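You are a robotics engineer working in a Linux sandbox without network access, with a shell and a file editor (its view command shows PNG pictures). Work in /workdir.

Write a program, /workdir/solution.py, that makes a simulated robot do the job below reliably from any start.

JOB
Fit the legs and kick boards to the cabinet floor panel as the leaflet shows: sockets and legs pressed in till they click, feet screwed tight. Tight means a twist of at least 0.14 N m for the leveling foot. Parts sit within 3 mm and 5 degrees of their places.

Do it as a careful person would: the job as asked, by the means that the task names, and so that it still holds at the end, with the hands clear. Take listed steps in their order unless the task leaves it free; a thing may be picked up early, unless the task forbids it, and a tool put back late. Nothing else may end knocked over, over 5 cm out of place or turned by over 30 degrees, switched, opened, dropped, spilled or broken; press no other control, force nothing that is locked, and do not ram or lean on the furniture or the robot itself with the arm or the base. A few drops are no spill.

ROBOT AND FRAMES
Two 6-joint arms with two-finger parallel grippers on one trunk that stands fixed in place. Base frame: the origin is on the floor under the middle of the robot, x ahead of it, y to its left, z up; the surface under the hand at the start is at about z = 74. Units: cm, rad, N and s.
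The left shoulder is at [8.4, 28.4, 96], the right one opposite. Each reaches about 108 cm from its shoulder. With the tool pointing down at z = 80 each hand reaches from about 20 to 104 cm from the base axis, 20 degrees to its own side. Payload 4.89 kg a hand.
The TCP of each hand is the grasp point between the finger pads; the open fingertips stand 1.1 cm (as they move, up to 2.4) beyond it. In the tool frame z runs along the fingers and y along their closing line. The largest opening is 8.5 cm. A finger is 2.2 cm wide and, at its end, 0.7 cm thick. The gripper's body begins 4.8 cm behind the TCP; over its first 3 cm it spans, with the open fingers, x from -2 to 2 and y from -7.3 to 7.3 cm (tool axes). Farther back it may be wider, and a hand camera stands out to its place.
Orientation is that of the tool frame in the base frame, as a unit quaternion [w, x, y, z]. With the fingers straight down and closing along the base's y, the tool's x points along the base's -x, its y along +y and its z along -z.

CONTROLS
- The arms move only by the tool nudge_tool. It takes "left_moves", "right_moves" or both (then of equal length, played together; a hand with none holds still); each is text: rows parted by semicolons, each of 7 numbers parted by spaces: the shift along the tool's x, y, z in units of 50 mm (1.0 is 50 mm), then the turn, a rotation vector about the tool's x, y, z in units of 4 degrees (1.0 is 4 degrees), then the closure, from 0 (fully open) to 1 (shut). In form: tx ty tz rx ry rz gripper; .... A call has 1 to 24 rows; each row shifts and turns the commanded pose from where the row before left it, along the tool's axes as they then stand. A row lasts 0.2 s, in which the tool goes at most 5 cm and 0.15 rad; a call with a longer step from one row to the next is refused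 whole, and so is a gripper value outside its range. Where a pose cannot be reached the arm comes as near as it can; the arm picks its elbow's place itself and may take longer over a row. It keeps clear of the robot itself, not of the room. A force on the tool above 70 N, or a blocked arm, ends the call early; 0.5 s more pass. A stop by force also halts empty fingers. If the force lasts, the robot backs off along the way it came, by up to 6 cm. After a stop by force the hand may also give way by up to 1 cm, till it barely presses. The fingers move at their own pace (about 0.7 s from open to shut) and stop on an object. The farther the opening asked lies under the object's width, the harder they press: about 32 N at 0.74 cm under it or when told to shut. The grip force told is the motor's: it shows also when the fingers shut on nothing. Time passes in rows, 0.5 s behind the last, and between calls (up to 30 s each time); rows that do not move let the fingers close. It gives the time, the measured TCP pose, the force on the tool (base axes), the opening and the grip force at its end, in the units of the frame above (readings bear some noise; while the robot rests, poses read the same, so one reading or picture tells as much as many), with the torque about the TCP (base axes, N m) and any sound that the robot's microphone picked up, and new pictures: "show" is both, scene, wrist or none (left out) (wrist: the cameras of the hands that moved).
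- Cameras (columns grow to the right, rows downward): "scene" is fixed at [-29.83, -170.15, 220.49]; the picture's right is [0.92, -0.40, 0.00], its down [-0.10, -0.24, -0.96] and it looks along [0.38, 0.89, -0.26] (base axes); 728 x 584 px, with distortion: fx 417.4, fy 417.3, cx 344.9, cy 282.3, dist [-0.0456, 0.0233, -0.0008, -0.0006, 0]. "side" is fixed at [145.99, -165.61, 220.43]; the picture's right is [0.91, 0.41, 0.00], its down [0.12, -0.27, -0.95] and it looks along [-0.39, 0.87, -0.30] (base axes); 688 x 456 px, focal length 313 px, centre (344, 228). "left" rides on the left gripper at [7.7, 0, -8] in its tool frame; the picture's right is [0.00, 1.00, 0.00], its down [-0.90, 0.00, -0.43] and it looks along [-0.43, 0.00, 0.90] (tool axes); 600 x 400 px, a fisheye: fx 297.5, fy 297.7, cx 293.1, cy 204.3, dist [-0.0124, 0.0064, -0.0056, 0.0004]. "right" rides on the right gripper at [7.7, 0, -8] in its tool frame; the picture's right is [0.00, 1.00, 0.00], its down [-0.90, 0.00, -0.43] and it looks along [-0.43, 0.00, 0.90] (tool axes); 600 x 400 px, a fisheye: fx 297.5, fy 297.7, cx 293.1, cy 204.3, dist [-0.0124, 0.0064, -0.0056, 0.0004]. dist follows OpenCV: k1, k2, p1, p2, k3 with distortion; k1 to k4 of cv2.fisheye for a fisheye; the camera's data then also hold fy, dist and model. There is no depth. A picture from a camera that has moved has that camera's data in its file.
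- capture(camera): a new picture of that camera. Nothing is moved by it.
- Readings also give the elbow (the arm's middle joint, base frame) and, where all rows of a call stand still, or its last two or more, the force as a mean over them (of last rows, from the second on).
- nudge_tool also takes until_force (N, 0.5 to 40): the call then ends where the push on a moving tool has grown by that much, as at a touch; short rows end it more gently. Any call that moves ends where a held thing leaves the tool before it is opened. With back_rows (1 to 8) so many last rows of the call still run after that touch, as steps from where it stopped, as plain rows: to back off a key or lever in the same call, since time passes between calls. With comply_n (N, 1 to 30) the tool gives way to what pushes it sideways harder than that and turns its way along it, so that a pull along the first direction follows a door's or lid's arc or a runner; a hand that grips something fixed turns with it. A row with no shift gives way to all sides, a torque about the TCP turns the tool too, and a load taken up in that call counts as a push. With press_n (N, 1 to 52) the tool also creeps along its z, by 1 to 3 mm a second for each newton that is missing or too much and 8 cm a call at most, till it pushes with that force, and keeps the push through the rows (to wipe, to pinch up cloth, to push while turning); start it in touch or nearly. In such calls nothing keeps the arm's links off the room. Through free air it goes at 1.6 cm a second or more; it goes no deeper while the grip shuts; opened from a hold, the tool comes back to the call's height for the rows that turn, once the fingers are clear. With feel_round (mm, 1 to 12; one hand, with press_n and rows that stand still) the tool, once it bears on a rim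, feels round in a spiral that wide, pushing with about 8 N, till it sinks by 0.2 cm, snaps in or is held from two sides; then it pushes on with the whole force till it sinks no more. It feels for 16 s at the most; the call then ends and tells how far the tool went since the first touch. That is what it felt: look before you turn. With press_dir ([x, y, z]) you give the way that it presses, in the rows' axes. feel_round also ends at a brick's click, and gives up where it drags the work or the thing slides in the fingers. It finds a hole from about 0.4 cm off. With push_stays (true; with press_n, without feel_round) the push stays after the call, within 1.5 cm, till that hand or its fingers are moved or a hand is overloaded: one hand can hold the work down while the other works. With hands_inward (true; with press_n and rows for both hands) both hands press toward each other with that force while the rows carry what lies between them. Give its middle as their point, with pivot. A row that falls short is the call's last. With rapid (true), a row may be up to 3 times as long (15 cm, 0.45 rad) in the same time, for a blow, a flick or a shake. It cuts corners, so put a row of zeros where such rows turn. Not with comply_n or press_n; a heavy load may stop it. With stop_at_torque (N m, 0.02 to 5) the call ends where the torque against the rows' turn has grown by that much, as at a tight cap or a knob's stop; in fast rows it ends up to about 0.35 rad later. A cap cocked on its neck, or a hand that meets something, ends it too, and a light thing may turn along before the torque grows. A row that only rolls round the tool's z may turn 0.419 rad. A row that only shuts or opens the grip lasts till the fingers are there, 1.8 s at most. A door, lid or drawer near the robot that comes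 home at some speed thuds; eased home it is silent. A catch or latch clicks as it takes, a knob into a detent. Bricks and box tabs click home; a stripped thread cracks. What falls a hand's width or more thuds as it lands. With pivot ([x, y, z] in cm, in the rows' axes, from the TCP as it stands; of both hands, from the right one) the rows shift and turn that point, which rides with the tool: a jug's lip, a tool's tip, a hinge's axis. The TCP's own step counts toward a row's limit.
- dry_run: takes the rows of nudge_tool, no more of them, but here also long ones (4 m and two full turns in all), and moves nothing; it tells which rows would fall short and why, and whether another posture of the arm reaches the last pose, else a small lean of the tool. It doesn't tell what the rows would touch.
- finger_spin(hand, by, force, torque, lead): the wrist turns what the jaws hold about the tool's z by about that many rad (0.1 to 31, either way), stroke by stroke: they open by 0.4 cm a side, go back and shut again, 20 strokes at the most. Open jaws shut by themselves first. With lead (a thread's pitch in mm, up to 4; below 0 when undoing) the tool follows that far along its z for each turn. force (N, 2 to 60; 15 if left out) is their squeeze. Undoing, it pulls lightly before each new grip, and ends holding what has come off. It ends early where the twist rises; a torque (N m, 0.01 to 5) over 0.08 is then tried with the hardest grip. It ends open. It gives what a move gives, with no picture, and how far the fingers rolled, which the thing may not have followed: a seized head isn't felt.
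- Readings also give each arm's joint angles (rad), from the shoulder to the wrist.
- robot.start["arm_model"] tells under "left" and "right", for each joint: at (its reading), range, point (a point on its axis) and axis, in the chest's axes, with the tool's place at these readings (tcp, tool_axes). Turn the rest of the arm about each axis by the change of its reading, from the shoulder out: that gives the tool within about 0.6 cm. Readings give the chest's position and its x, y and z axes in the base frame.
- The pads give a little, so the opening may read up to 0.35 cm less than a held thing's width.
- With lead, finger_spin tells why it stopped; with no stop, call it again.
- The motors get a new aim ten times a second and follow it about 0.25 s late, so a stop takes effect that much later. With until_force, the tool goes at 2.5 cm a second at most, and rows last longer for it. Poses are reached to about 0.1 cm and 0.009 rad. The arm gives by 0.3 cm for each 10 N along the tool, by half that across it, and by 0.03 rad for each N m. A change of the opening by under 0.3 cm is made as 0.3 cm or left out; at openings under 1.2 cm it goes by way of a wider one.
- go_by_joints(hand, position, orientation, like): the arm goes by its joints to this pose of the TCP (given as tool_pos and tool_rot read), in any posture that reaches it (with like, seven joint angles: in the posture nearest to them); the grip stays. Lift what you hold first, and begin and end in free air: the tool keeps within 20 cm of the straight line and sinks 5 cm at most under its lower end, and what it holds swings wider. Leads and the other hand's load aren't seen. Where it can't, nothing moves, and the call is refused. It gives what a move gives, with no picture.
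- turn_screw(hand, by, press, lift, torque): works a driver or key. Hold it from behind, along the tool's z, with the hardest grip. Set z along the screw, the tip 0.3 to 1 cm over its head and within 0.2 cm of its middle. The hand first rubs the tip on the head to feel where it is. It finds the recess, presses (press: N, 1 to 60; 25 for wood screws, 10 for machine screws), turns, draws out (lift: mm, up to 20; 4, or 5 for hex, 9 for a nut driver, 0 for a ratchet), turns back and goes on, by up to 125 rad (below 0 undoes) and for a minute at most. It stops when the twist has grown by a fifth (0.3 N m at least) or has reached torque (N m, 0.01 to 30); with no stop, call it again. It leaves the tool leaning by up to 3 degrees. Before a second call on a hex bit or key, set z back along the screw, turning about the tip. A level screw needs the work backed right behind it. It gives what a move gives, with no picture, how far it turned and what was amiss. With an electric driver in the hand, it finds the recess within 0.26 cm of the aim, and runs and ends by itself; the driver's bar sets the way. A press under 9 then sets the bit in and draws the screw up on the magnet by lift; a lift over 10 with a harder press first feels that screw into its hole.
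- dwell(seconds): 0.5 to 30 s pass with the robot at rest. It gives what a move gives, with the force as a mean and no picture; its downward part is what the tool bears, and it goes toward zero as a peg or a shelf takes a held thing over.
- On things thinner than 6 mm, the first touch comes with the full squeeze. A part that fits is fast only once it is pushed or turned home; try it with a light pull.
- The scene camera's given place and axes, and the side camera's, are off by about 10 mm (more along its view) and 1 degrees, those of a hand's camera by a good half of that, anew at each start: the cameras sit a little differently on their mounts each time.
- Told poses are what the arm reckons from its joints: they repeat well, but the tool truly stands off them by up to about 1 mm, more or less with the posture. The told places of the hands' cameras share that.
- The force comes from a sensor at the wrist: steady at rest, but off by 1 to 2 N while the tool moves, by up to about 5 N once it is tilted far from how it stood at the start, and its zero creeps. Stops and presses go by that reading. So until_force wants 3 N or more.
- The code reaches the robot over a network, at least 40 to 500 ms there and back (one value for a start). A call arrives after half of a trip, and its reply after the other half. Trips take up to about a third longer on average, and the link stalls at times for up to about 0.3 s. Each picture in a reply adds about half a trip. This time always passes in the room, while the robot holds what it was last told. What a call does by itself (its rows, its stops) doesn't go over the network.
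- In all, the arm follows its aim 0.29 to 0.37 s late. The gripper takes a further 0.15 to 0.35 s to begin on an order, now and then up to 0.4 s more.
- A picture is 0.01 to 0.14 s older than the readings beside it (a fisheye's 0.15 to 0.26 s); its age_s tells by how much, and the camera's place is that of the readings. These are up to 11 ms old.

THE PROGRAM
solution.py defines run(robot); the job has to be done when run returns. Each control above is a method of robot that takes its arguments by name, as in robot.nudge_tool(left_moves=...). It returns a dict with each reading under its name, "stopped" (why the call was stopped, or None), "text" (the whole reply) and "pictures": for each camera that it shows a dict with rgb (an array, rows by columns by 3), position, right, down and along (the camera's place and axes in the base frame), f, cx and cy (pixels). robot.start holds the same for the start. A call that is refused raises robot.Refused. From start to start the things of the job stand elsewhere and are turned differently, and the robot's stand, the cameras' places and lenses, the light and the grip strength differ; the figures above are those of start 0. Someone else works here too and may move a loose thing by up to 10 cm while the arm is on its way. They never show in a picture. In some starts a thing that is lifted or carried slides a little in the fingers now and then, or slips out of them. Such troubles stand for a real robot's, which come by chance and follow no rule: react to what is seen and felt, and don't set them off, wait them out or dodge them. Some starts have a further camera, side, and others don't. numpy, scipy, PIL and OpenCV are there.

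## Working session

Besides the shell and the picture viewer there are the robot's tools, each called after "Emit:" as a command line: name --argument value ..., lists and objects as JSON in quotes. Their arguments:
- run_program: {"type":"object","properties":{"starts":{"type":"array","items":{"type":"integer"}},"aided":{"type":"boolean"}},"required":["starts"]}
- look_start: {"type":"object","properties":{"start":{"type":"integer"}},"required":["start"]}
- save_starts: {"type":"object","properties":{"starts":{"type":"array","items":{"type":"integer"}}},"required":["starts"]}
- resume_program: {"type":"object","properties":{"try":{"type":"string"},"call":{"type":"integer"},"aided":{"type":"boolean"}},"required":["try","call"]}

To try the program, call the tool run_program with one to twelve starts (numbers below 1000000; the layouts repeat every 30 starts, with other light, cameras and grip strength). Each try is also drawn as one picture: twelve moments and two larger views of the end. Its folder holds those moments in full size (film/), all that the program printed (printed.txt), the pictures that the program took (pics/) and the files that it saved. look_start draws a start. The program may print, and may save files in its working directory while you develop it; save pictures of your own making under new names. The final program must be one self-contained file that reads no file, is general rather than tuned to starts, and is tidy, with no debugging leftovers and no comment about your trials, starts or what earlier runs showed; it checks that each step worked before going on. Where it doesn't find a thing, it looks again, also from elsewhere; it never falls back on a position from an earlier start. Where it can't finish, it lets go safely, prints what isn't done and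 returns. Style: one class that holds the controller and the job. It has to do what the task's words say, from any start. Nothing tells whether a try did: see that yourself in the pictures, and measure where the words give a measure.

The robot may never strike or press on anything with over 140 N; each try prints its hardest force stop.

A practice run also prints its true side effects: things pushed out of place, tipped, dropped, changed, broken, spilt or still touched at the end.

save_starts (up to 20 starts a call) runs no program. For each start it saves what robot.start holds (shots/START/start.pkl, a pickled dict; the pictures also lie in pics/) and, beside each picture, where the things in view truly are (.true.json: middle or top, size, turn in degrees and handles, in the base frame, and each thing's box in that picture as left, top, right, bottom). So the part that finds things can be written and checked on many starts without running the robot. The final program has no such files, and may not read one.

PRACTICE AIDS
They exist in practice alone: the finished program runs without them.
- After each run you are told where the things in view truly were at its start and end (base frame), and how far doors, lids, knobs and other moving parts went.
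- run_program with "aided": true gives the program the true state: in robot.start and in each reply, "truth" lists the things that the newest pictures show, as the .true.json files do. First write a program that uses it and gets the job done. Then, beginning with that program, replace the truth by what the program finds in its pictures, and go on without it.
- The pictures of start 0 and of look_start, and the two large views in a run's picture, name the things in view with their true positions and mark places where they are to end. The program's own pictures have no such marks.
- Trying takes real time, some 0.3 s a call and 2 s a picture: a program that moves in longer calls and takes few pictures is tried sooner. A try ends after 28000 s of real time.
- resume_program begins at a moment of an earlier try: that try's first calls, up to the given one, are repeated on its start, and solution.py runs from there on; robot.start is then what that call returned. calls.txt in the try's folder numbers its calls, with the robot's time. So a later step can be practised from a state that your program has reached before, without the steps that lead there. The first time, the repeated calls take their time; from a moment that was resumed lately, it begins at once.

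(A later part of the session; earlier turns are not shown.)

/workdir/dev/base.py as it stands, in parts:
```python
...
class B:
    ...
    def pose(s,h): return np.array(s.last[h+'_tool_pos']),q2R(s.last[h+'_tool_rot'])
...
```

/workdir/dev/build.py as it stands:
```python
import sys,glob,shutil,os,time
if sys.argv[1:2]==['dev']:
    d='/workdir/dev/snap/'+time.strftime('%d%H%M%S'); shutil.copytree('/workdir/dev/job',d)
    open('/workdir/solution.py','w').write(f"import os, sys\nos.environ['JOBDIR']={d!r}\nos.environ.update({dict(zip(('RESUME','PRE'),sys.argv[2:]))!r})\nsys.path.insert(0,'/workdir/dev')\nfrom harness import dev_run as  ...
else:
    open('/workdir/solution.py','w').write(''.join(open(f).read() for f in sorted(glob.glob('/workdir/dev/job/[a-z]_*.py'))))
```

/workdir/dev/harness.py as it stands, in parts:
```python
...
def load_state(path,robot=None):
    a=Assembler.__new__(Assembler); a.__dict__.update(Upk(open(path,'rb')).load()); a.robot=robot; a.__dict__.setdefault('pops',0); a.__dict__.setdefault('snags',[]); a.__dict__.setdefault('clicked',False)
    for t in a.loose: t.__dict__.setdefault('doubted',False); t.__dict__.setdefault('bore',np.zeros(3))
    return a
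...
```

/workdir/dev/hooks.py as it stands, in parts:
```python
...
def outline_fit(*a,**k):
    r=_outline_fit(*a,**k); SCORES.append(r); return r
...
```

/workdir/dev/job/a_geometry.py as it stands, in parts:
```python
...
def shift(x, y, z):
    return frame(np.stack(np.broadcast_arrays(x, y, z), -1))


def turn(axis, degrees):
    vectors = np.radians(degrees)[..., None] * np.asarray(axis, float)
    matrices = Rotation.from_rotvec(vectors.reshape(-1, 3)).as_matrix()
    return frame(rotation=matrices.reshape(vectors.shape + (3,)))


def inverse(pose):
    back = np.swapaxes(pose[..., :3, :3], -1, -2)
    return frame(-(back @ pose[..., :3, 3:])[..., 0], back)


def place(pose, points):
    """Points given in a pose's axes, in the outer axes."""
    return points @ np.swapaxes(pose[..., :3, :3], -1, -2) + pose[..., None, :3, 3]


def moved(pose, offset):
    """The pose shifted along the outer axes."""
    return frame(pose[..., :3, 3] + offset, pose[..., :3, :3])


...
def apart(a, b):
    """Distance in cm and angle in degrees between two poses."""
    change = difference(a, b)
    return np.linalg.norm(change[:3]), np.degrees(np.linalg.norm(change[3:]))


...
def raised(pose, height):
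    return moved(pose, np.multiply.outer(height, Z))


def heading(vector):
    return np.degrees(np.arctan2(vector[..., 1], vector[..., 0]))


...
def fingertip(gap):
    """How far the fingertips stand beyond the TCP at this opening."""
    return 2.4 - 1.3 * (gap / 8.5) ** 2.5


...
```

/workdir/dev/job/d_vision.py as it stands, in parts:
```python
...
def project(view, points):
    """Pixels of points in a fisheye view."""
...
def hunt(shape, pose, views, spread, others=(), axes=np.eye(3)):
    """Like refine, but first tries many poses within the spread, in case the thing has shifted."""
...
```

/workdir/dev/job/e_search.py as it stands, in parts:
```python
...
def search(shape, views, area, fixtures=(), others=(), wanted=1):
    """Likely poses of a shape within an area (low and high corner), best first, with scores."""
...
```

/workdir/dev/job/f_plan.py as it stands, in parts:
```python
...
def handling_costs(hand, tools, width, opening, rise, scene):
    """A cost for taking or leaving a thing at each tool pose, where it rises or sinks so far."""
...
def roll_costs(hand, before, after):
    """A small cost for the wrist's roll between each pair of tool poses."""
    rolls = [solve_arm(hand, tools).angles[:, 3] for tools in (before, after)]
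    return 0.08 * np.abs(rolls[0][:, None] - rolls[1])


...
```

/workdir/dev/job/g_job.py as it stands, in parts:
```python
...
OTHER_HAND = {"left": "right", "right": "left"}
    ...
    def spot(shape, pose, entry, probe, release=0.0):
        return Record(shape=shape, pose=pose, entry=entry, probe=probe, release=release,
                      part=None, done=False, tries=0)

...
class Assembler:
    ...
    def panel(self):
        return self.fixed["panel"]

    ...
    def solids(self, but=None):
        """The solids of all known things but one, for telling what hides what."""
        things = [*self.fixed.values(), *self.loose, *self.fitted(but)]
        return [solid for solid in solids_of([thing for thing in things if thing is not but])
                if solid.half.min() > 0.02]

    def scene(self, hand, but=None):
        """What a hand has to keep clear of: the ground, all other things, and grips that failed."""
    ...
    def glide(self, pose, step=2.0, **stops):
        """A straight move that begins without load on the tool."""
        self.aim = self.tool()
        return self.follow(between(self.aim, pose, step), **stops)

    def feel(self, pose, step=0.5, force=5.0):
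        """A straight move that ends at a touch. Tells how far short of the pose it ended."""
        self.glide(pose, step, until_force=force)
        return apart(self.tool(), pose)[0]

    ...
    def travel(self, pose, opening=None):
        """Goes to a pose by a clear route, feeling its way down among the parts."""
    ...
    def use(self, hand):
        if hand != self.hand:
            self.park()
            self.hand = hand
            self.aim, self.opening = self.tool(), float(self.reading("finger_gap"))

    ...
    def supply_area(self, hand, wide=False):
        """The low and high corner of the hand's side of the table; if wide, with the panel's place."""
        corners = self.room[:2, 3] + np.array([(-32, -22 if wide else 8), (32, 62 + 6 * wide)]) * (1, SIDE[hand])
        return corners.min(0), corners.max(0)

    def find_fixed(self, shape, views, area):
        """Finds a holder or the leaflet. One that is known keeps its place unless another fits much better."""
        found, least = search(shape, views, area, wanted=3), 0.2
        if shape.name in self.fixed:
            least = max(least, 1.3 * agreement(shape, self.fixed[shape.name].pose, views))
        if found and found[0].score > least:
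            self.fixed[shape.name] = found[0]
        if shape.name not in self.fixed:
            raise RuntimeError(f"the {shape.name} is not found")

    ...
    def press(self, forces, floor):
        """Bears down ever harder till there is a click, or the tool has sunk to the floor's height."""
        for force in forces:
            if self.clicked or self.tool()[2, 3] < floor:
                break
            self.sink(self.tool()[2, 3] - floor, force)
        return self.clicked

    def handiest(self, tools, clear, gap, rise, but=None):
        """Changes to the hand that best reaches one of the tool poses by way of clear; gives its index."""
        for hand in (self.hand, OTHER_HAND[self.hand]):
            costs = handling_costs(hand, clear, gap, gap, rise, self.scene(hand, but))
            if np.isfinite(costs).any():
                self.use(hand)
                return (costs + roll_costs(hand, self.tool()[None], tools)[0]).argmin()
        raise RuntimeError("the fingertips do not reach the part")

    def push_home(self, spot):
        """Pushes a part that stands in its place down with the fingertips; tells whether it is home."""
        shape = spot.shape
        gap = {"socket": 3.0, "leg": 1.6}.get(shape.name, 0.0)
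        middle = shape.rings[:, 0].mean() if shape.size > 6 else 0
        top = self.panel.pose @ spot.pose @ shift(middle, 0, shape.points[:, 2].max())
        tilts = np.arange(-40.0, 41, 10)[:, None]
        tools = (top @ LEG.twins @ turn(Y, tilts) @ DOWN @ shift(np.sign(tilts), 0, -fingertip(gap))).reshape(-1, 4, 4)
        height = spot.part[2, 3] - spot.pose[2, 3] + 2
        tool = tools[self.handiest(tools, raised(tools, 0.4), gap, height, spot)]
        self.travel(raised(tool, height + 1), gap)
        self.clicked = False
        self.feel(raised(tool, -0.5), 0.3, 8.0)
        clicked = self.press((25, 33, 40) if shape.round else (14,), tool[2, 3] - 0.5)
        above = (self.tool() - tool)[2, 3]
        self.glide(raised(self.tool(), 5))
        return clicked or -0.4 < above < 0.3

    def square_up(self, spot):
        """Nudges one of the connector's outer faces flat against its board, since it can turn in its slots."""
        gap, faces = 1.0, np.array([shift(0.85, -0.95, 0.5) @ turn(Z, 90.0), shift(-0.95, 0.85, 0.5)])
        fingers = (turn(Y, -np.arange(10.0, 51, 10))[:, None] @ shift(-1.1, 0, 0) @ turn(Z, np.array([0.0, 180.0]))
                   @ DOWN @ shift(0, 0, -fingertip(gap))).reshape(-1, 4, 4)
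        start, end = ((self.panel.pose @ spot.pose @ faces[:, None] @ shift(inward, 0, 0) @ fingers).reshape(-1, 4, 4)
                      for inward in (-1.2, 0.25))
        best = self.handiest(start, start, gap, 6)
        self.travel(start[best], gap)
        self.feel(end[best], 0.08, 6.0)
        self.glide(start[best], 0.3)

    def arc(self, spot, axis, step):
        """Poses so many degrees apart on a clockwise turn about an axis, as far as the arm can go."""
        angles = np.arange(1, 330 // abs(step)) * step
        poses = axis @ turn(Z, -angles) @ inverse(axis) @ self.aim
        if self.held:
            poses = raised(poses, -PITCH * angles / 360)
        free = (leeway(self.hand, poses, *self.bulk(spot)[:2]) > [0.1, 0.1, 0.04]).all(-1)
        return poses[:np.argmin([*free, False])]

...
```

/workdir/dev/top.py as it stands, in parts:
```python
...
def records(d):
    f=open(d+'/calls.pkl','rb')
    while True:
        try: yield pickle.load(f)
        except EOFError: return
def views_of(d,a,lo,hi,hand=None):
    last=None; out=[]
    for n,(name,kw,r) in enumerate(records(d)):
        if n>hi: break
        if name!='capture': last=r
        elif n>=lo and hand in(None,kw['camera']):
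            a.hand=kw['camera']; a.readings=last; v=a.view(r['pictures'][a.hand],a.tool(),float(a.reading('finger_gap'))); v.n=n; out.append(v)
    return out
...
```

```bash
cd /workdir/runs; cat 02*/log.txt | grep -v '^  ' | cut -c1-200
```

```text
[   0  702.3     5] ===== connector [-12.3 -13.3]
[   2  704.3     6]   panel d [ 0.02 -0.01 -0.  ] [-0.02 -0.03 -0.02] score 0.55 | truth d [ 0.03 -0.05  0.06] yaw -95.0 tilt 0
[   2  704.3     7]   part connector True 0.54 [ 0.05 -0.17  0.03] tilt 0.7 az 0.6
[   4  712.0     7]   row STOP err [0.55 0.28] r p [ 69.44 -21.16  86.58] F [-0.5  0.8  0.6] T [-0.11 -0.05  0.03] gap 0.0 in row 13 (right hand): force; 's line, as far along as the to
[   5  714.3     7]   sink 0.55 14 stop r p [ 69.44 -21.15  86.58] F [-0.6  0.8  1.5] T [-0.05 -0.04  0.02] gap 0.0 in row 8 (right hand): force; 's line, as far along as the too
[   6  716.2     7]   pushed True
[   6  716.2     7] square twist 6.0 at [-11.74 -12.86   5.  ] panel [83.3, -8.7, 74.9] -95.0
[   7  718.7     7]   row err [0.08 0.06] r p [ 66.34 -19.81  87.65] F [-0.4 -0.2  0.2] T [ 0.03 -0.07  0.02] gap 1.0 
[   8  722.2     7]   row err [0.04 0.06] r p [ 66.38 -19.81  82.57] F [-0.3  0.3  0.5] T [-0.05 -0.04  0.02] gap 1.0 
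[   9  727.0     7]   row err [0.1  0.23] r p [ 67.77 -19.95  82.66] F [-3.9  1.4  1.2] T [0.01 0.   0.05] gap 1.0 
[  10  729.3     7]   row err [0.11 0.06] r p [ 66.44 -19.72  82.55] F [0.1 0.5 0. ] T [-0.07  0.   -0.01] gap 1.0 
[  10  729.3     7] squared twist 1.0 at [-11.53 -12.94   5.  ] panel [83.3, -8.7, 74.9] -95.0
[  13  733.1     7] Traceback (most recent call last):
KeyboardInterrupt

[   0 1163.2     6] ===== connector [-12.3 -13.3]
[   2 1165.3     6]   panel d [ 0.02  0.   -0.  ] [ 0.03  0.02 -0.02] score 0.58 | truth d [ 0.05  0.02 -0.1 ] yaw -173.0 tilt 0
[   2 1165.3     7]   part connector True 0.51 [-0.13  0.01  0.08] tilt 1.4 az -0.5
[   4 1172.9     7]   row STOP err [0.69 0.16] r p [63.26  3.76 86.62] F [-0.7  0.4  0.8] T [-0.04 -0.06  0.01] gap 0.0 in row 14 (right hand): force; 's line, as far along as the to
[   5 1175.4     7]   sink 0.69 14 stop r p [63.25  3.76 86.62] F [-1.   0.1  1.1] T [-0.03 -0.08  0.  ] gap 0.0 in row 9 (right hand): force; 's line, as far along as the too
[   6 1177.3     7]   pushed True
[   6 1177.3     7] square twist -6.0 at [-11.82 -12.63   5.  ] panel [78.4, -7.0, 74.9] -173.0
[   7 1179.7     7]   row err [0.04 0.32] r p [60.31  2.45 87.44] F [-0.6 -0.5  0.3] T [ 0.1  -0.07 -0.01] gap 0.99 
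[   8 1183.0     7]   row err [0.04 0.13] r p [60.34  2.44 82.49] F [-0.8 -0.5  0.5] T [ 0.09 -0.1  -0.02] gap 0.99 
[   9 1187.9     7]   row err [0.1  0.29] r p [61.66  2.6  82.54] F [-3.9 -2.8  0.4] T [ 0.01 -0.03 -0.05] gap 1.03 
[  10 1190.2     7]   row err [0.12 0.35] r p [60.41  2.48 82.51] F [-0.6 -0.3  0.1] T [ 0.03 -0.08 -0.01] gap 0.99 
[  10 1190.2     7] squared twist -3.0 at [-11.91 -12.52   5.  ] panel [78.4, -7.0, 74.9] -173.0
[  13 1194.1     8] Traceback (most recent call last):
KeyboardInterrupt
```

```bash
cd /workdir/dev; cat > judge.py <<'E'
"""offsets of fitted parts from their places, by truth, averaged over the distinct truths after the connector"""
from top import *
def offsets(truth,yaw0=None):
    P=[t for t in truth if 'panel' in t['name']]; S=[t['centre'] for t in truth if 'socket' in t['name'] and abs(t['centre'][2]-76.5)<.15]+[t['centre'] for t in truth if 'cabinet leg' in t['name'] and abs(t['centre'][2]-80.5)<.25]
    if not P or len(S)<3: return None
    yaw=P[0]['yaw']+90; c=np.array(P[0]['centre']); R=shift(*c)@turn(Z,float(yaw)); q=place(inverse(R),np.array(S))[:,:2]; h=np.sign(q)*[8.5,9.5]
    A=np.zeros((len(q)*2+2,3)); A[:-2:2,0]=1; A[1:-2:2,1]=1; A[:-2:2,2]=-h[:,1]; A[1:-2:2,2]=h[:,0]; A[-2,0]=A[-1,1]=1
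    x=np.linalg.lstsq(A,np.r_[(q-h).ravel(),0,0],rcond=None)[0]; R=R@shift(x[0],x[1],0)@turn(Z,np.degrees(x[2])); out={}
    for t in truth:
        for k,nom in (('connector',(-11.7,-12.7,5)),('front',(-9.68,1.335,5)),('side',(1.36,-10.68,5))):
            if k in t['name']: out[k]=np.r_[place(inverse(R),np.array([t['centre']]))[0]-nom,(t['yaw']-heading(R[:3,0])+45)%90-45,t['tilt']]
    return out
if __name__=='__main__':
  for d in sorted(glob.glob(sys.argv[1])):
    L={}; seen=set()
    for n,(name,kw,r) in enumerate(records(d)):
        o=r.get('truth') and offsets(r['truth'])
        if o and 'connector' in o and abs(o['connector'][2])<.3 and np.linalg.norm(o['connector'][:2])<1:
            key=str(o)
            if key in seen: continue
            seen.add(key)
            for k,v in o.items(): L.setdefault(k,[]).append(v)
    if L: print(d[-11:],len(L['connector']),' '.join(f'{k} {np.mean(v[-12:],0)[[0,1,3]]}' for k,v in L.items()))
E
python3 judge.py '../runs/0[12]*'
```

```text
Traceback (most recent call last):
  File "/workdir/dev/judge.py", line 16, in <module>
    for n,(name,kw,r) in enumerate(records(d)):
                         ~~~~~~~~~^^^^^^^^^^^^
  File "/workdir/dev/top.py", line 19, in records
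    f=open(d+'/calls.pkl','rb')
FileNotFoundError: [Errno 2] No such file or directory: '../runs/010_start12/calls.pkl'
```

```bash
cd /workdir/dev; python3 judge.py '../runs/01[5-9]*';python3 judge.py '../runs/02*'
```

```text
015_start31 101 front [ 0.02 -0.04  0.17] side [0.05 0.03 0.17] connector [ 0.15 -0.11  1.09]
015_start39 52 front [-0.07  0.03  0.28] side [ 0.04 -0.06  0.03] connector [-0.01 -0.21  4.2 ]
015_start41 38 front [ 0.02  0.09 -0.02] side [-0.09 -0.   -0.02] connector [-0.13  0.07 -4.85]
015_start43 59 front [ 0.03  0.06 -0.07] side [ 0.04  0.01 -0.49] connector [ 0.09  0.11 -0.49]
016_start35 43 front [-0.01  0.01  0.13] side [ 0.04  0.04 -0.03] connector [ 0.07  0.1  -0.03]
016_start37 46 front [-0.05 -0.   -0.09] side [-0.02  0.01 -0.25] connector [-0.06 -0.06  0.58]
016_start45 67 front [ 0.06 -0.03 -0.05] side [ 0.06 -0.03 -0.05] connector [-0.   -0.15  0.61]
016_start48 59 front [-0.02  0.04  0.16] side [-0.08 -0.01  0.08] connector [-0.03 -0.11  1.16]
017_start32 31 front [-0.05 -0.03 -0.21] side [-0.01 -0.04 -0.21] connector [-0.14 -0.02 -2.21]
017_start34 31 front [ 0.02 -0.08  0.25] side [0.01 0.03 0.5 ] connector [-0.02 -0.03 -0.16]
017_start36 42 front [ 0.06 -0.04 -0.11] side [ 0.08 -0.04  0.39] connector [ 0.1  -0.21  3.8 ]
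017_start38 41 front [ 0.07 -0.02  0.18] side [ 0.08  0.01 -0.16] connector [ 0.01  0.01 -0.66]
017_start72 42 front [ 0.03  0.06 -0.69] side [ 0.    0.05 -0.03] connector [-0.08 -0.08  3.47]
017_start86 54 front [ 0.03 -0.01  0.01] side [ 0.05 -0.    0.35] connector [ 0.07 -0.1   1.01]
018_start63 54 front [ 0.02 -0.02 -0.19] side [-0.06  0.05  0.31] connector [-0.   -0.13  3.64]
019_start40 40 front [ 0.02 -0.01  0.4 ] side [ 0.06  0.02 -0.19] connector [-0.02 -0.01  0.4 ]
019_start44 49 front [-0.04 -0.06 -0.15] side [-0.02  0.02  0.1 ] connector [-0.07 -0.02 -0.73]
019_start46 36 front [-0.03 -0.05 -0.32] side [-0.04 -0.08 -0.15] connector [-0.15 -0.08 -0.32]
019_start47 23 front [ 0.01 -0.01 -0.24] side [0.03 0.06 0.09] connector [0.04 0.05 1.51]
019_start49 39 front [-0.04  0.05 -0.03] side [ 0.    0.02 -0.03] connector [-0.1  -0.03  1.97]
019_start50 39 front [ 0.01 -0.04  0.13] side [0.01 0.04 0.46] connector [ 0.06 -0.16  3.88]
019_start53 70 front [-0.08  0.02  0.06] side [-0.05  0.04  0.48] connector [-0.04 -0.14  5.06]
019_start54 34 front [-0.01 -0.01  0.5 ] side [0.06 0.02 0.58] connector [ 0.08 -0.16  0.66]
019_start55 49 front [ 0.01  0.01 -0.16] side [-0.01  0.1  -0.08] connector [-0.11 -0.   -1.08]
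019_start57 39 front [-0.02  0.02  0.21] side [-0.01  0.04  0.13] connector [-0.02 -0.05  0.88]
019_start59 18 front [0.08 0.01 0.21] side [0.08 0.04 0.21] connector [ 0.09 -0.03 -0.71]
020_start53 2 front [-0.02 -0.04  0.11] side [ 0.05 -0.04  0.61] connector [ 0.11 -0.23  3.61]
021_start41 3 front [-0.04  0.06 -0.2 ] side [-0.08  0.01 -0.53] connector [-0.19  0.12 -3.2 ]
```

```bash
cd /workdir/dev; cat > t38.py <<'E'
from top import *
L=[]
for d,f in [('020_start53','019_start53/st_0269_foot.pkl'),('021_start41','015_start41/st_0419_foot.pkl')]:
    d='../runs/'+d; a=load_state('../runs/'+f)
    v=views_of(d,a,10,14)[-1]; sp=a.steps[4][0]; g=a.panel.pose@sp.pose
    k=110; xs=np.arange(-2,4,1/k); G=np.stack([*np.meshgrid(xs,xs[::-1]),np.full((len(xs),)*2,4.08)],-1)
    im=cv2.remap((255*(v.shot[0]['rgb']/255.)**.7).astype('uint8'),np.float32(project(v,place(g,G))),None,cv2.INTER_CUBIC)
    f=lambda x,y:(int((x+2)*k),int((4-y)*k))
    for (x0,x1),(y0,y1) in [((-.95,.95),(-.95,.95)),((.95,2.15),(.66,.95)),((.95,2.15),(-.95,-.66)),((.66,.95),(.95,2.15)),((-.95,-.66),(.95,2.15))]: cv2.rectangle(im,f(x0,y0),f(x1,y1),(255,0,0),1)
    for (x0,x1),(y0,y1) in [((1.235,5),(-.6,.6)),((-.6,.6),(1.21,5))]: cv2.rectangle(im,f(x0,y0),f(x1,y1),(0,0,255),1)
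    L.append(im[...,::-1]); print(np.linalg.norm(v.camera[:3,3]-g[:3,3]-4*Z), place(inverse(g),v.camera[None,:3,3]))
cv2.imwrite('../view/a.png',np.hstack(L))
E
python3 t38.py && echo ok
```

```text
12.999212445163508 [[-0.94 -0.48 16.96]]
13.7567953023399 [[-0.01 -0.69 17.74]]
ok
```

View /workdir/view/a.png

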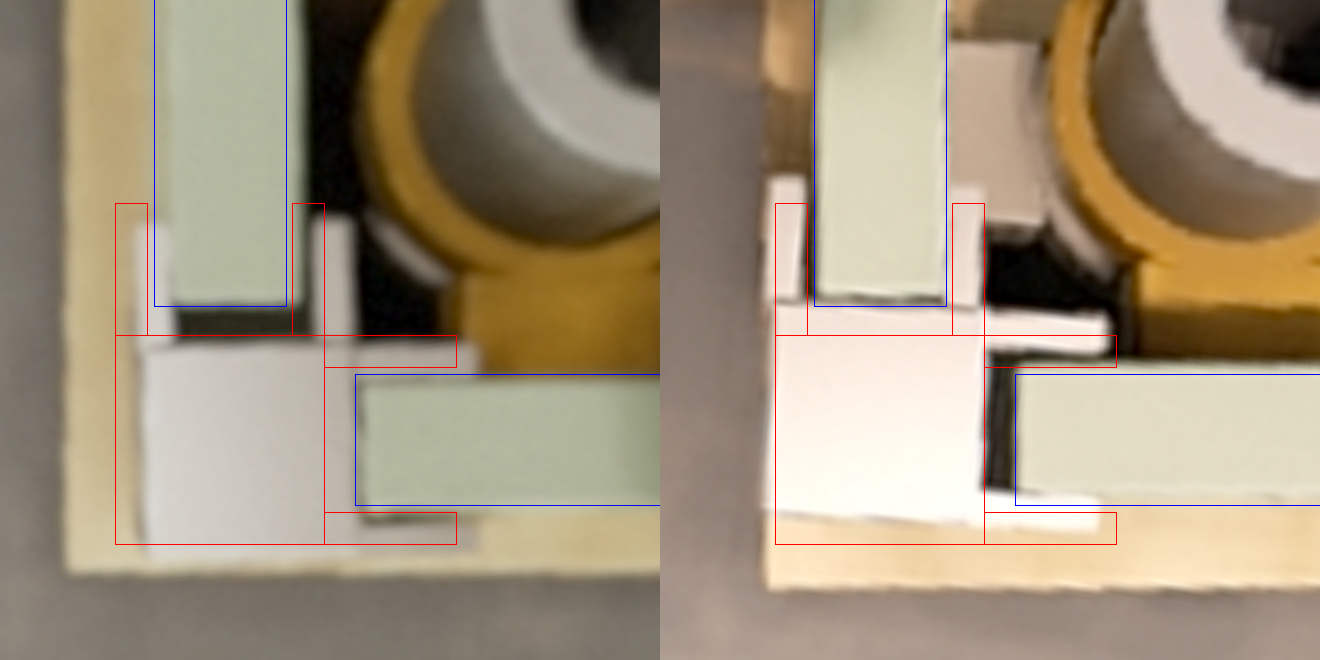

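```bash
cd /workdir/dev; cat > t39.py <<'E'
from top import *
for d,f in [('020_start53','019_start53/st_0269_foot.pkl'),('021_start41','015_start41/st_0419_foot.pkl')]:
    d='../runs/'+d; a=load_state('../runs/'+f)
    v=views_of(d,a,10,14)[-1]; sp=a.steps[4][0]; g=a.panel.pose@sp.pose; others=a.solids(sp)
    for oth in (others,()):
        p=hunt(CONNECTOR,g,[v],[.15,.15,.03,.1,.1,4],oth); q=inverse(g)@p; print(q[:3,3],heading(q[:3,0]),outline_fit(CONNECTOR,p,[v],oth))
E
python3 t39.py
```

```text
[ 0.25 -0.12 -0.02] 0.7519966279113177 0.5456877981915194
[ 0.25 -0.12 -0.02] 0.7519966279113177 0.5456877981915194
[-0.09  0.22  0.04] -1.2342974237622735 0.5839253685691139
[-0.05  0.17  0.  ] -0.46474723951589336 0.5253780997545787
```

```bash
cd /workdir/dev; python3 - <<'E'
p='job/g_job.py'; s=open(p).read()
def rep(a,b):
    global s
    assert s.count(a)==1,(a,s.count(a)); s=s.replace(a,b)
a=s.index('    def handiest('); b=s.index('    def push_home(')
s=s[:a]+'''    def handiest(self, tools, gap, rise, but=None):
        """Changes to a hand that reaches one of the tool poses, and gives the best pose; or None."""
        for hand in (self.hand, OTHER_HAND[self.hand]):
            costs = handling_costs(hand, tools, gap, gap, rise, self.scene(hand, but))
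            if np.isfinite(costs).any():
                self.use(hand)
                return tools[(costs + roll_costs(hand, self.tool()[None], tools)[0]).argmin()]
        return None

'''+s[b:]
rep('''        height = spot.part[2, 3] - spot.pose[2, 3] + 2
        tool = tools[self.handiest(tools, raised(tools, 0.4), gap, height, spot)]
        self.travel(raised(tool, height + 1), gap)
        self.clicked = False
        self.feel(raised(tool, -0.5), 0.3, 8.0)
        clicked = self.press((25, 33, 40) if shape.round else (14,), tool[2, 3] - 0.5)
        above = (self.tool() - tool)[2, 3]
        self.glide(raised(self.tool(), 5))
        return clicked or -0.4 < above < 0.3
''','''        height = spot.part[2, 3] - spot.pose[2, 3] + 2.5
        over = self.handiest(raised(tools, 0.4), gap, height, spot)
        if over is None:
            raise RuntimeError(f"the fingertips do not reach the {shape.name}")
        self.travel(raised(over, height), gap)
        self.clicked, home = False, over[2, 3] - 0.4
        self.feel(raised(over, -0.9), 0.3, 8.0)
        clicked = self.press((25, 33, 40) if shape.round else (14,), home - 0.5)
        above = self.tool()[2, 3] - home
        self.glide(raised(self.tool(), 5))
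        return clicked or -0.4 < above < 0.3
''')
a=s.index('    def square_up('); b=s.index('    def arc(')
s=s[:a]+'''    def square_up(self, spot):
        """Nudges the connector's outer faces true with the fingertips' sides, since it has play in its slots."""
        gap, fingers = 1.0, turn(Y, -np.arange(10.0, 51, 10))[:, None] @ shift(-1.1, 0, 0)
        fingers = (fingers @ turn(Z, np.array([0.0, 180.0])) @ DOWN @ shift(0, 0, -fingertip(gap))).reshape(-1, 4, 4)
        for face in (shift(-0.95, 0.85, 0.5), shift(0.85, -0.95, 0.5) @ turn(Z, 90.0)):
            face = self.panel.pose @ spot.pose @ face
            beside = self.handiest(face @ shift(-1.2, 0, 0) @ fingers, gap, 6)
            if beside is not None:
                self.travel(beside, gap)
                self.feel(moved(beside, 1.3 * face[:3, 0]), 0.1, 6.0)
                self.glide(beside, 0.4)

'''+s[b:]
open(p,'w').write(s)
E
cd ..;  python3 dev/build.py dev '/workdir/runs/01[59]_start%S/st_*foot.pkl' "a.steps[4][0].done=False; os.environ['STOP']=os.environ['TOPVIEW']='1'"
```

```text
(no output)
```

Emit:
resume_program --try "019_start53" --call 269 --aided true

```text
start 53: the program ran to its end; ended at 750 s after 18 calls; force stops 0; side effects: none; picture: runs/022_start53/film.png
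truly, at the start (base frame, cm): cabinet floor panel middle [83.2, -8.7, 74.9], turned -95.0 degrees; front kick board middle [77.0, -40.8, 79.3], turned -4.0 degrees; side kick board middle [76.6, -49.6, 79.3], turned -4.0 degrees; corner connector middle [90.9, -32.5, 79.3], turned -94.0 degrees; leg socket middle [59.4, 13.4, 75.9], turned 72.0 degrees; cabinet leg middle [65.9, -30.8, 79.4], turned -94.0 degrees; leveling foot middle [77.0, 23.1, 76.5], turned -88.0 degrees; leg socket middle [77.3, 14.6, 77.1], turned -88.0 degrees; cabinet leg middle [72.0, -31.3, 79.4], turned -94.0 degrees; leveling foot middle [87.0, 23.4, 76.5], turned -88.0 degrees; leg socket middle [87.3, 14.9, 77.1], turned -88.0 degrees; cabinet leg middle [78.2, -31.8, 79.4], turned -94.0 degrees; leveling foot middle [66.8, 31.3, 76.5], turned -88.0 degrees; leg socket middle [67.0, 22.8, 77.1], turned -88.0 degrees; cabinet leg middle [85.0, -33.2, 76.8], turned 108.0 degrees; leveling foot middle [76.8, 31.6, 76.5], turned -88.0 degrees
truly, at the end (base frame, cm): cabinet floor panel middle [83.3, -8.7, 74.9], turned -95.0 degrees; front kick board middle [73.7, -6.5, 79.9], turned -95.0 degrees; side kick board middle [83.7, -19.5, 79.9], turned -5.0 degrees; corner connector middle [70.6, -20.4, 79.9], turned -95.0 degrees; leg socket middle [74.0, -17.4, 76.5], turned 39.0 degrees; cabinet leg middle [92.6, 0.0, 80.5], turned -72.0 degrees; leveling foot middle [77.0, 23.1, 76.5], turned -88.0 degrees; leg socket middle [92.6, 0.0, 76.5], turned -107.0 degrees; cabinet leg middle [75.7, 1.5, 80.5], turned -67.0 degrees; leveling foot middle [87.0, 23.4, 76.5], turned -88.0 degrees; leg socket middle [75.7, 1.5, 76.5], turned -98.0 degrees; cabinet leg middle [90.9, -18.9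, 80.5], turned -92.0 degrees; leveling foot middle [66.8, 31.3, 76.5], turned -88.0 degrees; leg socket middle [90.9, -18.9, 76.5], turned -113.0 degrees; cabinet leg middle [74.0, -17.4, 80.5], turned 140.0 degrees; kick board rack middle [77.1, -41.2, 75.8], turned -94.0 degrees
Traceback (most recent call last):
  File "<string>", line 121, in dev_run
  File "g_job.py", line 827, in do_job
  File "<string>", line 106, in work
  File "g_job.py", line 821, in work
  File "<string>", line 103, in fit
  File "g_job.py", line 786, in fit
  File "g_job.py", line 776, in mend
  File "<string>", line 40, in square_up
KeyboardInterrupt
```

Emit:
resume_program --try "015_start41" --call 419 --aided true

```text
start 41: the program ran to its end; ended at 1210 s after 18 calls; force stops 0; side effects: none; picture: runs/023_start41/film.png
truly, at the start (base frame, cm): cabinet floor panel middle [78.3, -7.0, 74.9], turned -173.0 degrees; front kick board middle [78.3, -41.3, 79.3], turned 5.0 degrees; side kick board middle [79.4, -50.1, 79.3], turned 5.0 degrees; corner connector middle [92.3, -33.2, 79.3], turned 34.0 degrees; leg socket middle [65.5, 14.4, 77.1], turned -88.0 degrees; cabinet leg middle [64.3, -32.9, 76.8], turned -59.0 degrees; leveling foot middle [75.2, 23.2, 76.5], turned -88.0 degrees; leg socket middle [75.5, 14.7, 77.1], turned -88.0 degrees; cabinet leg middle [75.0, -34.0, 76.8], turned 40.0 degrees; leveling foot middle [85.2, 23.5, 76.5], turned -88.0 degrees; leg socket middle [85.5, 15.0, 77.1], turned -88.0 degrees; cabinet leg middle [75.5, -28.0, 76.5], turned 135.0 degrees; leveling foot middle [65.0, 31.4, 76.5], turned -88.0 degrees; leg socket middle [65.2, 22.9, 77.1], turned -88.0 degrees; cabinet leg middle [80.8,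 -33.8, 76.8], turned 170.0 degrees; leveling foot middle [75.0, 31.7, 76.5], turned -88.0 degrees
truly, at the end (base frame, cm): cabinet floor panel middle [78.4, -7.0, 74.9], turned -173.0 degrees; front kick board middle [78.7, 2.7, 79.9], turned -173.0 degrees; side kick board middle [67.9, -9.5, 79.9], turned -84.0 degrees; corner connector middle [64.5, 3.1, 79.9], turned -174.0 degrees; leg socket middle [86.9, 2.5, 76.5], turned -127.0 degrees; cabinet leg middle [86.9, 2.5, 80.5], turned -117.0 degrees; leveling foot middle [75.2, 23.2, 76.5], turned -88.0 degrees; leg socket middle [70.0, -16.5, 76.5], turned -105.0 degrees; cabinet leg middle [88.8, -14.4, 80.5], turned -76.0 degrees; leveling foot middle [85.2, 23.5, 76.5], turned -88.0 degrees; leg socket middle [68.0, 0.3, 76.5], turned -97.0 degrees; cabinet leg middle [68.0, 0.3, 80.5], turned 162.0 degrees; leveling foot middle [65.0, 31.4, 76.5], turned -88.0 degrees; leg socket middle [88.8, -14.4, 76.5], turned -119.0 degrees; cabinet leg middle [70.0, -16.5, 80.5], turned 171.0 degrees; leveling foot middle [75.0, 31.7, 76.5], turned -88.0 degrees
Traceback (most recent call last):
  File "<string>", line 121, in dev_run
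  File "g_job.py", line 827, in do_job
  File "<string>", line 106, in work
  File "g_job.py", line 821, in work
  File "<string>", line 103, in fit
  File "g_job.py", line 786, in fit
  File "g_job.py", line 776, in mend
  File "<string>", line 40, in square_up
KeyboardInterrupt
```

```bash
cd /workdir/runs; cat 02[23]*/log.txt | grep -v '^  ' | grep -A12 'square t' | cut -c1-200; cd ../dev; sed -i "s/020_start53/022_start53/; s/021_start41/023_start41/; s/10,14/10,24/" t38.py t39.py; python3 t39.py; python3 t38.py
```

```text
[   6  716.4     6] square twist 6.0 at [-11.74 -12.86   5.  ] panel [83.3, -8.7, 74.9] -95.0
[   7  718.9     6]   row err [0.07 0.19] r p [ 66.27 -19.76  87.63] F [-0.3  0.3  0.3] T [-0.06 -0.06  0.02] gap 1.0 
[   8  722.3     6]   row err [0.03 0.19] r p [ 66.33 -19.76  82.58] F [-0.4  0.2  0.5] T [-0.02 -0.05  0.02] gap 1.0 
[   9  726.1     6]   row err [0.04 0.58] r p [ 67.57 -19.89  82.55] F [-1.3  1.1  0. ] T [-0.03 -0.08  0.02] gap 1.0 
[  10  728.1     6]   row err [0.13 0.19] r p [ 66.43 -19.77  82.55] F [ 0.  -0.1  0.4] T [0.   0.   0.02] gap 1.0 
[  11  729.8     7]   row err [0.05 0.  ] r p [ 66.38 -19.75  90.56] F [-0.5  0.6  0.2] T [-0.1  -0.08 -0.02] gap 1.0 
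[  12  734.1     7]   row err [0.09 0.27] r p [ 70.35 -24.56  88.57] F [0.4 0.2 0.5] T [-0.05  0.06  0.01] gap 1.0 
[  13  737.7     7]   row err [0.07 0.23] r p [ 70.35 -24.66  82.61] F [ 0.8 -0.3  1.1] T [0.01 0.13 0.03] gap 1.0 
[  14  741.7     7]   row err [0.05 0.45] r p [ 70.47 -23.36  82.58] F [ 0.9 -0.6  0.6] T [0.03 0.13 0.01] gap 1.0 
[  15  743.7     7]   row err [0.04 0.39] r p [ 70.39 -24.59  82.57] F [ 0.4 -0.1  0.7] T [0.   0.08 0.  ] gap 1.0 
[  15  743.7     7] squared twist 0.0 at [-11.65 -12.75   5.  ] panel [83.3, -8.7, 74.9] -95.0
[  18  749.5     7] Traceback (most recent call last):
KeyboardInterrupt
--
[   6 1177.0     7] square twist -6.0 at [-11.82 -12.63   5.  ] panel [78.4, -7.0, 74.9] -173.0
[   7 1180.8     7]   row err [0.06 0.33] r p [64.28  7.45 87.52] F [-0.8 -1.3  0.3] T [ 0.21 -0.11  0.02] gap 0.99 
[   8 1184.3     7]   row err [0.06 0.27] r p [64.27  7.45 82.45] F [-0.8 -1.1  0.9] T [ 0.18 -0.13  0.  ] gap 0.99 
[   9 1188.4     7]   row err [0.11 0.47] r p [64.46  6.21 82.47] F [-1.3  0.   0.2] T [ 0.18 -0.09  0.01] gap 0.99 
[  10 1190.5     7]   row err [0.08 0.63] r p [64.23  7.42 82.56] F [-0.7 -1.3  0.5] T [ 0.18 -0.12  0.  ] gap 0.99 
[  11 1192.2     7]   row err [0.06 0.  ] r p [64.19  7.39 90.44] F [-0.9 -0.9 -0.2] T [ 0.13 -0.14  0.  ] gap 0.99 
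[  12 1196.3     7]   row err [0.05 0.38] r p [60.29  2.45 88.44] F [-0.5 -0.5  1. ] T [ 0.06 -0.05 -0.01] gap 0.99 
[  13 1200.0     7]   row err [0.06 0.23] r p [60.25  2.43 82.52] F [-0.7 -0.8  1.2] T [ 0.11 -0.07  0.01] gap 0.99 
[  14 1204.1     7]   row err [0.11 0.57] r p [61.49  2.54 82.48] F [-0.8 -0.2  0.6] T [ 0.02 -0.08 -0.01] gap 0.99 
[  15 1206.0     7]   row err [0.06 0.43] r p [60.35  2.46 82.47] F [-0.2 -0.8  0. ] T [ 0.12 -0.05 -0.01] gap 0.99 
[  15 1206.0     7] squared twist -1.0 at [-11.63 -12.65   5.  ] panel [78.4, -7.0, 74.9] -173.0
[  18 1209.9     7] Traceback (most recent call last):
KeyboardInterrupt
[0.12 0.07 0.  ] 1.126027397085652 0.6404654719069013
[0.12 0.07 0.  ] 1.126027397085652 0.6404654719069013
[ 0.21  0.09 -0.02] 0.6006073176835861 0.6617498073132586
[0.21 0.07 0.03] 0.004624049743264657 0.6240058089872786
12.983403634991348 [[-0.87 -0.47 16.95]]
13.726462782176672 [[ 0.07 -0.67 17.71]]
```

```bash
cd /workdir/dev
cat > t40.py <<'E'
from top import *
for d in sorted(glob.glob(sys.argv[1])):
    F=sorted(glob.glob(d+'/st_*socket.pkl'))
    if not F: continue
    a=load_state(F[0]); n=int([l for l in open(d+'/log.txt') if 'survey right' in l][0][1:5])
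    V=views_of(d,a,3,n,'right'); a.hand='right'; area=a.supply_area('right'); area=(area[0]+11,area[1]-11); t=time.process_time()
    f=search(RACK,V,area,wanted=3); t=time.process_time()-t
    old=a.fixed['rack']
    oth=[x for x in f if apart(x.pose,f[0].pose)[0]>1 or apart(x.pose,f[0].pose)[1]>3]
    print(d[-11:],len(V),f'{t:.1f}s old {old.score:.2f} new {f[0].score:.2f}',np.array(apart(old.pose,f[0].pose)),'next',[(round(float(x.score),2),np.array(apart(x.pose,f[0].pose)).round(0).tolist()) for x in oth[:2]],flush=True)
E
python3 t40.py '../runs/01[679]_*'
```

```text
016_start33 9 4.8s old 0.45 new 0.45 [0.   0.01] next [(0.23, [9.0, 0.0]), (0.23, [9.0, 0.0])]
016_start35 9 5.2s old 0.39 new 0.40 [0.01 0.02] next [(0.21, [9.0, 0.0]), (0.2, [13.0, 180.0])]
016_start37 9 5.8s old 0.45 new 0.44 [0.01 0.02] next [(0.23, [7.0, 0.0]), (0.19, [5.0, 180.0])]
016_start42 9 5.1s old 0.39 new 0.40 [0.01 0.01] next [(0.2, [9.0, 0.0]), (0.2, [7.0, 0.0])]
016_start45 9 5.8s old 0.42 new 0.42 [0.01 0.04] next [(0.2, [9.0, 0.0]), (0.2, [9.0, 0.0])]
016_start48 9 4.8s old 0.33 new 0.33 [0.01 0.08] next [(0.22, [7.0, 0.0]), (0.21, [7.0, 0.0])]
016_start56 9 5.3s old 0.56 new 0.54 [0.01 0.01] next [(0.31, [7.0, 0.0]), (0.31, [7.0, 0.0])]
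016_start58 9 4.0s old 0.42 new 0.42 [0.01 0.02] next [(0.23, [7.0, 0.0]), (0.23, [7.0, 0.0])]
017_start32 9 3.9s old 0.48 new 0.48 [0.   0.02] next [(0.25, [7.0, 0.0]), (0.25, [7.0, 0.0])]
017_start34 9 4.4s old 0.45 new 0.45 [0.01 0.02] next [(0.22, [9.0, 0.0]), (0.21, [10.0, 1.0])]
017_start36 9 4.8s old 0.39 new 0.39 [0.   0.01] next [(0.24, [9.0, 0.0]), (0.23, [9.0, 0.0])]
017_start38 9 5.2s old 0.49 new 0.50 [0.   0.02] next [(0.23, [9.0, 0.0]), (0.23, [9.0, 0.0])]
017_start63 9 6.0s old 0.44 new 0.45 [0.   0.01] next [(0.21, [3.0, 180.0]), (0.21, [3.0, 180.0])]
017_start72 9 5.7s old 0.39 new 0.39 [0. 0.] next [(0.22, [9.0, 0.0]), (0.22, [9.0, 0.0])]
017_start86 9 4.8s old 0.48 new 0.48 [0.01 0.01] next [(0.24, [7.0, 0.0]), (0.21, [3.0, 0.0])]
017_start88 9 3.9s old 0.44 new 0.45 [0.01 0.02] next [(0.26, [7.0, 0.0]), (0.26, [7.0, 0.0])]
019_start40 11 7.2s old 0.41 new 0.42 [0.02 0.03] next [(0.26, [2.0, 0.0]), (0.21, [13.0, 180.0])]
019_start44 9 3.7s old 0.44 new 0.45 [0.01 0.01] next [(0.22, [4.0, 180.0]), (0.21, [4.0, 180.0])]
019_start46 9 5.6s old 0.43 new 0.43 [0.01 0.02] next [(0.25, [7.0, 0.0]), (0.25, [7.0, 0.0])]
019_start47 9 5.9s old 0.45 new 0.45 [0.01 0.02] next [(0.23, [7.0, 0.0]), (0.22, [7.0, 0.0])]
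019_start49 9 4.8s old 0.42 new 0.42 [0.01 0.01] next [(0.22, [7.0, 0.0]), (0.22, [7.0, 0.0])]
019_start50 9 4.2s old 0.36 new 0.36 [0.01 0.01] next [(0.2, [9.0, 0.0]), (0.2, [9.0, 0.0])]
019_start51 9 6.1s old 0.33 new 0.33 [0.01 0.01] next [(0.17, [4.0, 179.0]), (0.17, [7.0, 0.0])]
019_start53 9 6.3s old 0.43 new 0.43 [0.01 0.02] next [(0.25, [13.0, 180.0]), (0.21, [4.0, 180.0])]
019_start54 9 6.0s old 0.38 new 0.40 [0.01 0.03] next [(0.24, [13.0, 180.0]), (0.24, [13.0, 180.0])]
019_start55 9 4.0s old 0.44 new 0.44 [0.01 0.03] next [(0.23, [9.0, 1.0]), (0.22, [9.0, 0.0])]
019_start57 9 5.4s old 0.44 new 0.44 [0.01 0.01] next [(0.25, [2.0, 0.0]), (0.22, [13.0, 180.0])]
019_start59 9 5.1s old 0.45 new 0.45 [0.01 0.01] next [(0.25, [7.0, 0.0]), (0.25, [7.0, 0.0])]
```

```bash
cd /workdir; sed -i 's/found, least = search(shape, views, area, wanted=3), 0.2$/found, least = search(shape, views, area, wanted=3), 0.27/' dev/job/g_job.py; grep -n "wanted=3" dev/job/g_job.py; python3 dev/build.py dev
```

```text
253:        found, least = search(shape, views, area, wanted=3), 0.27
```

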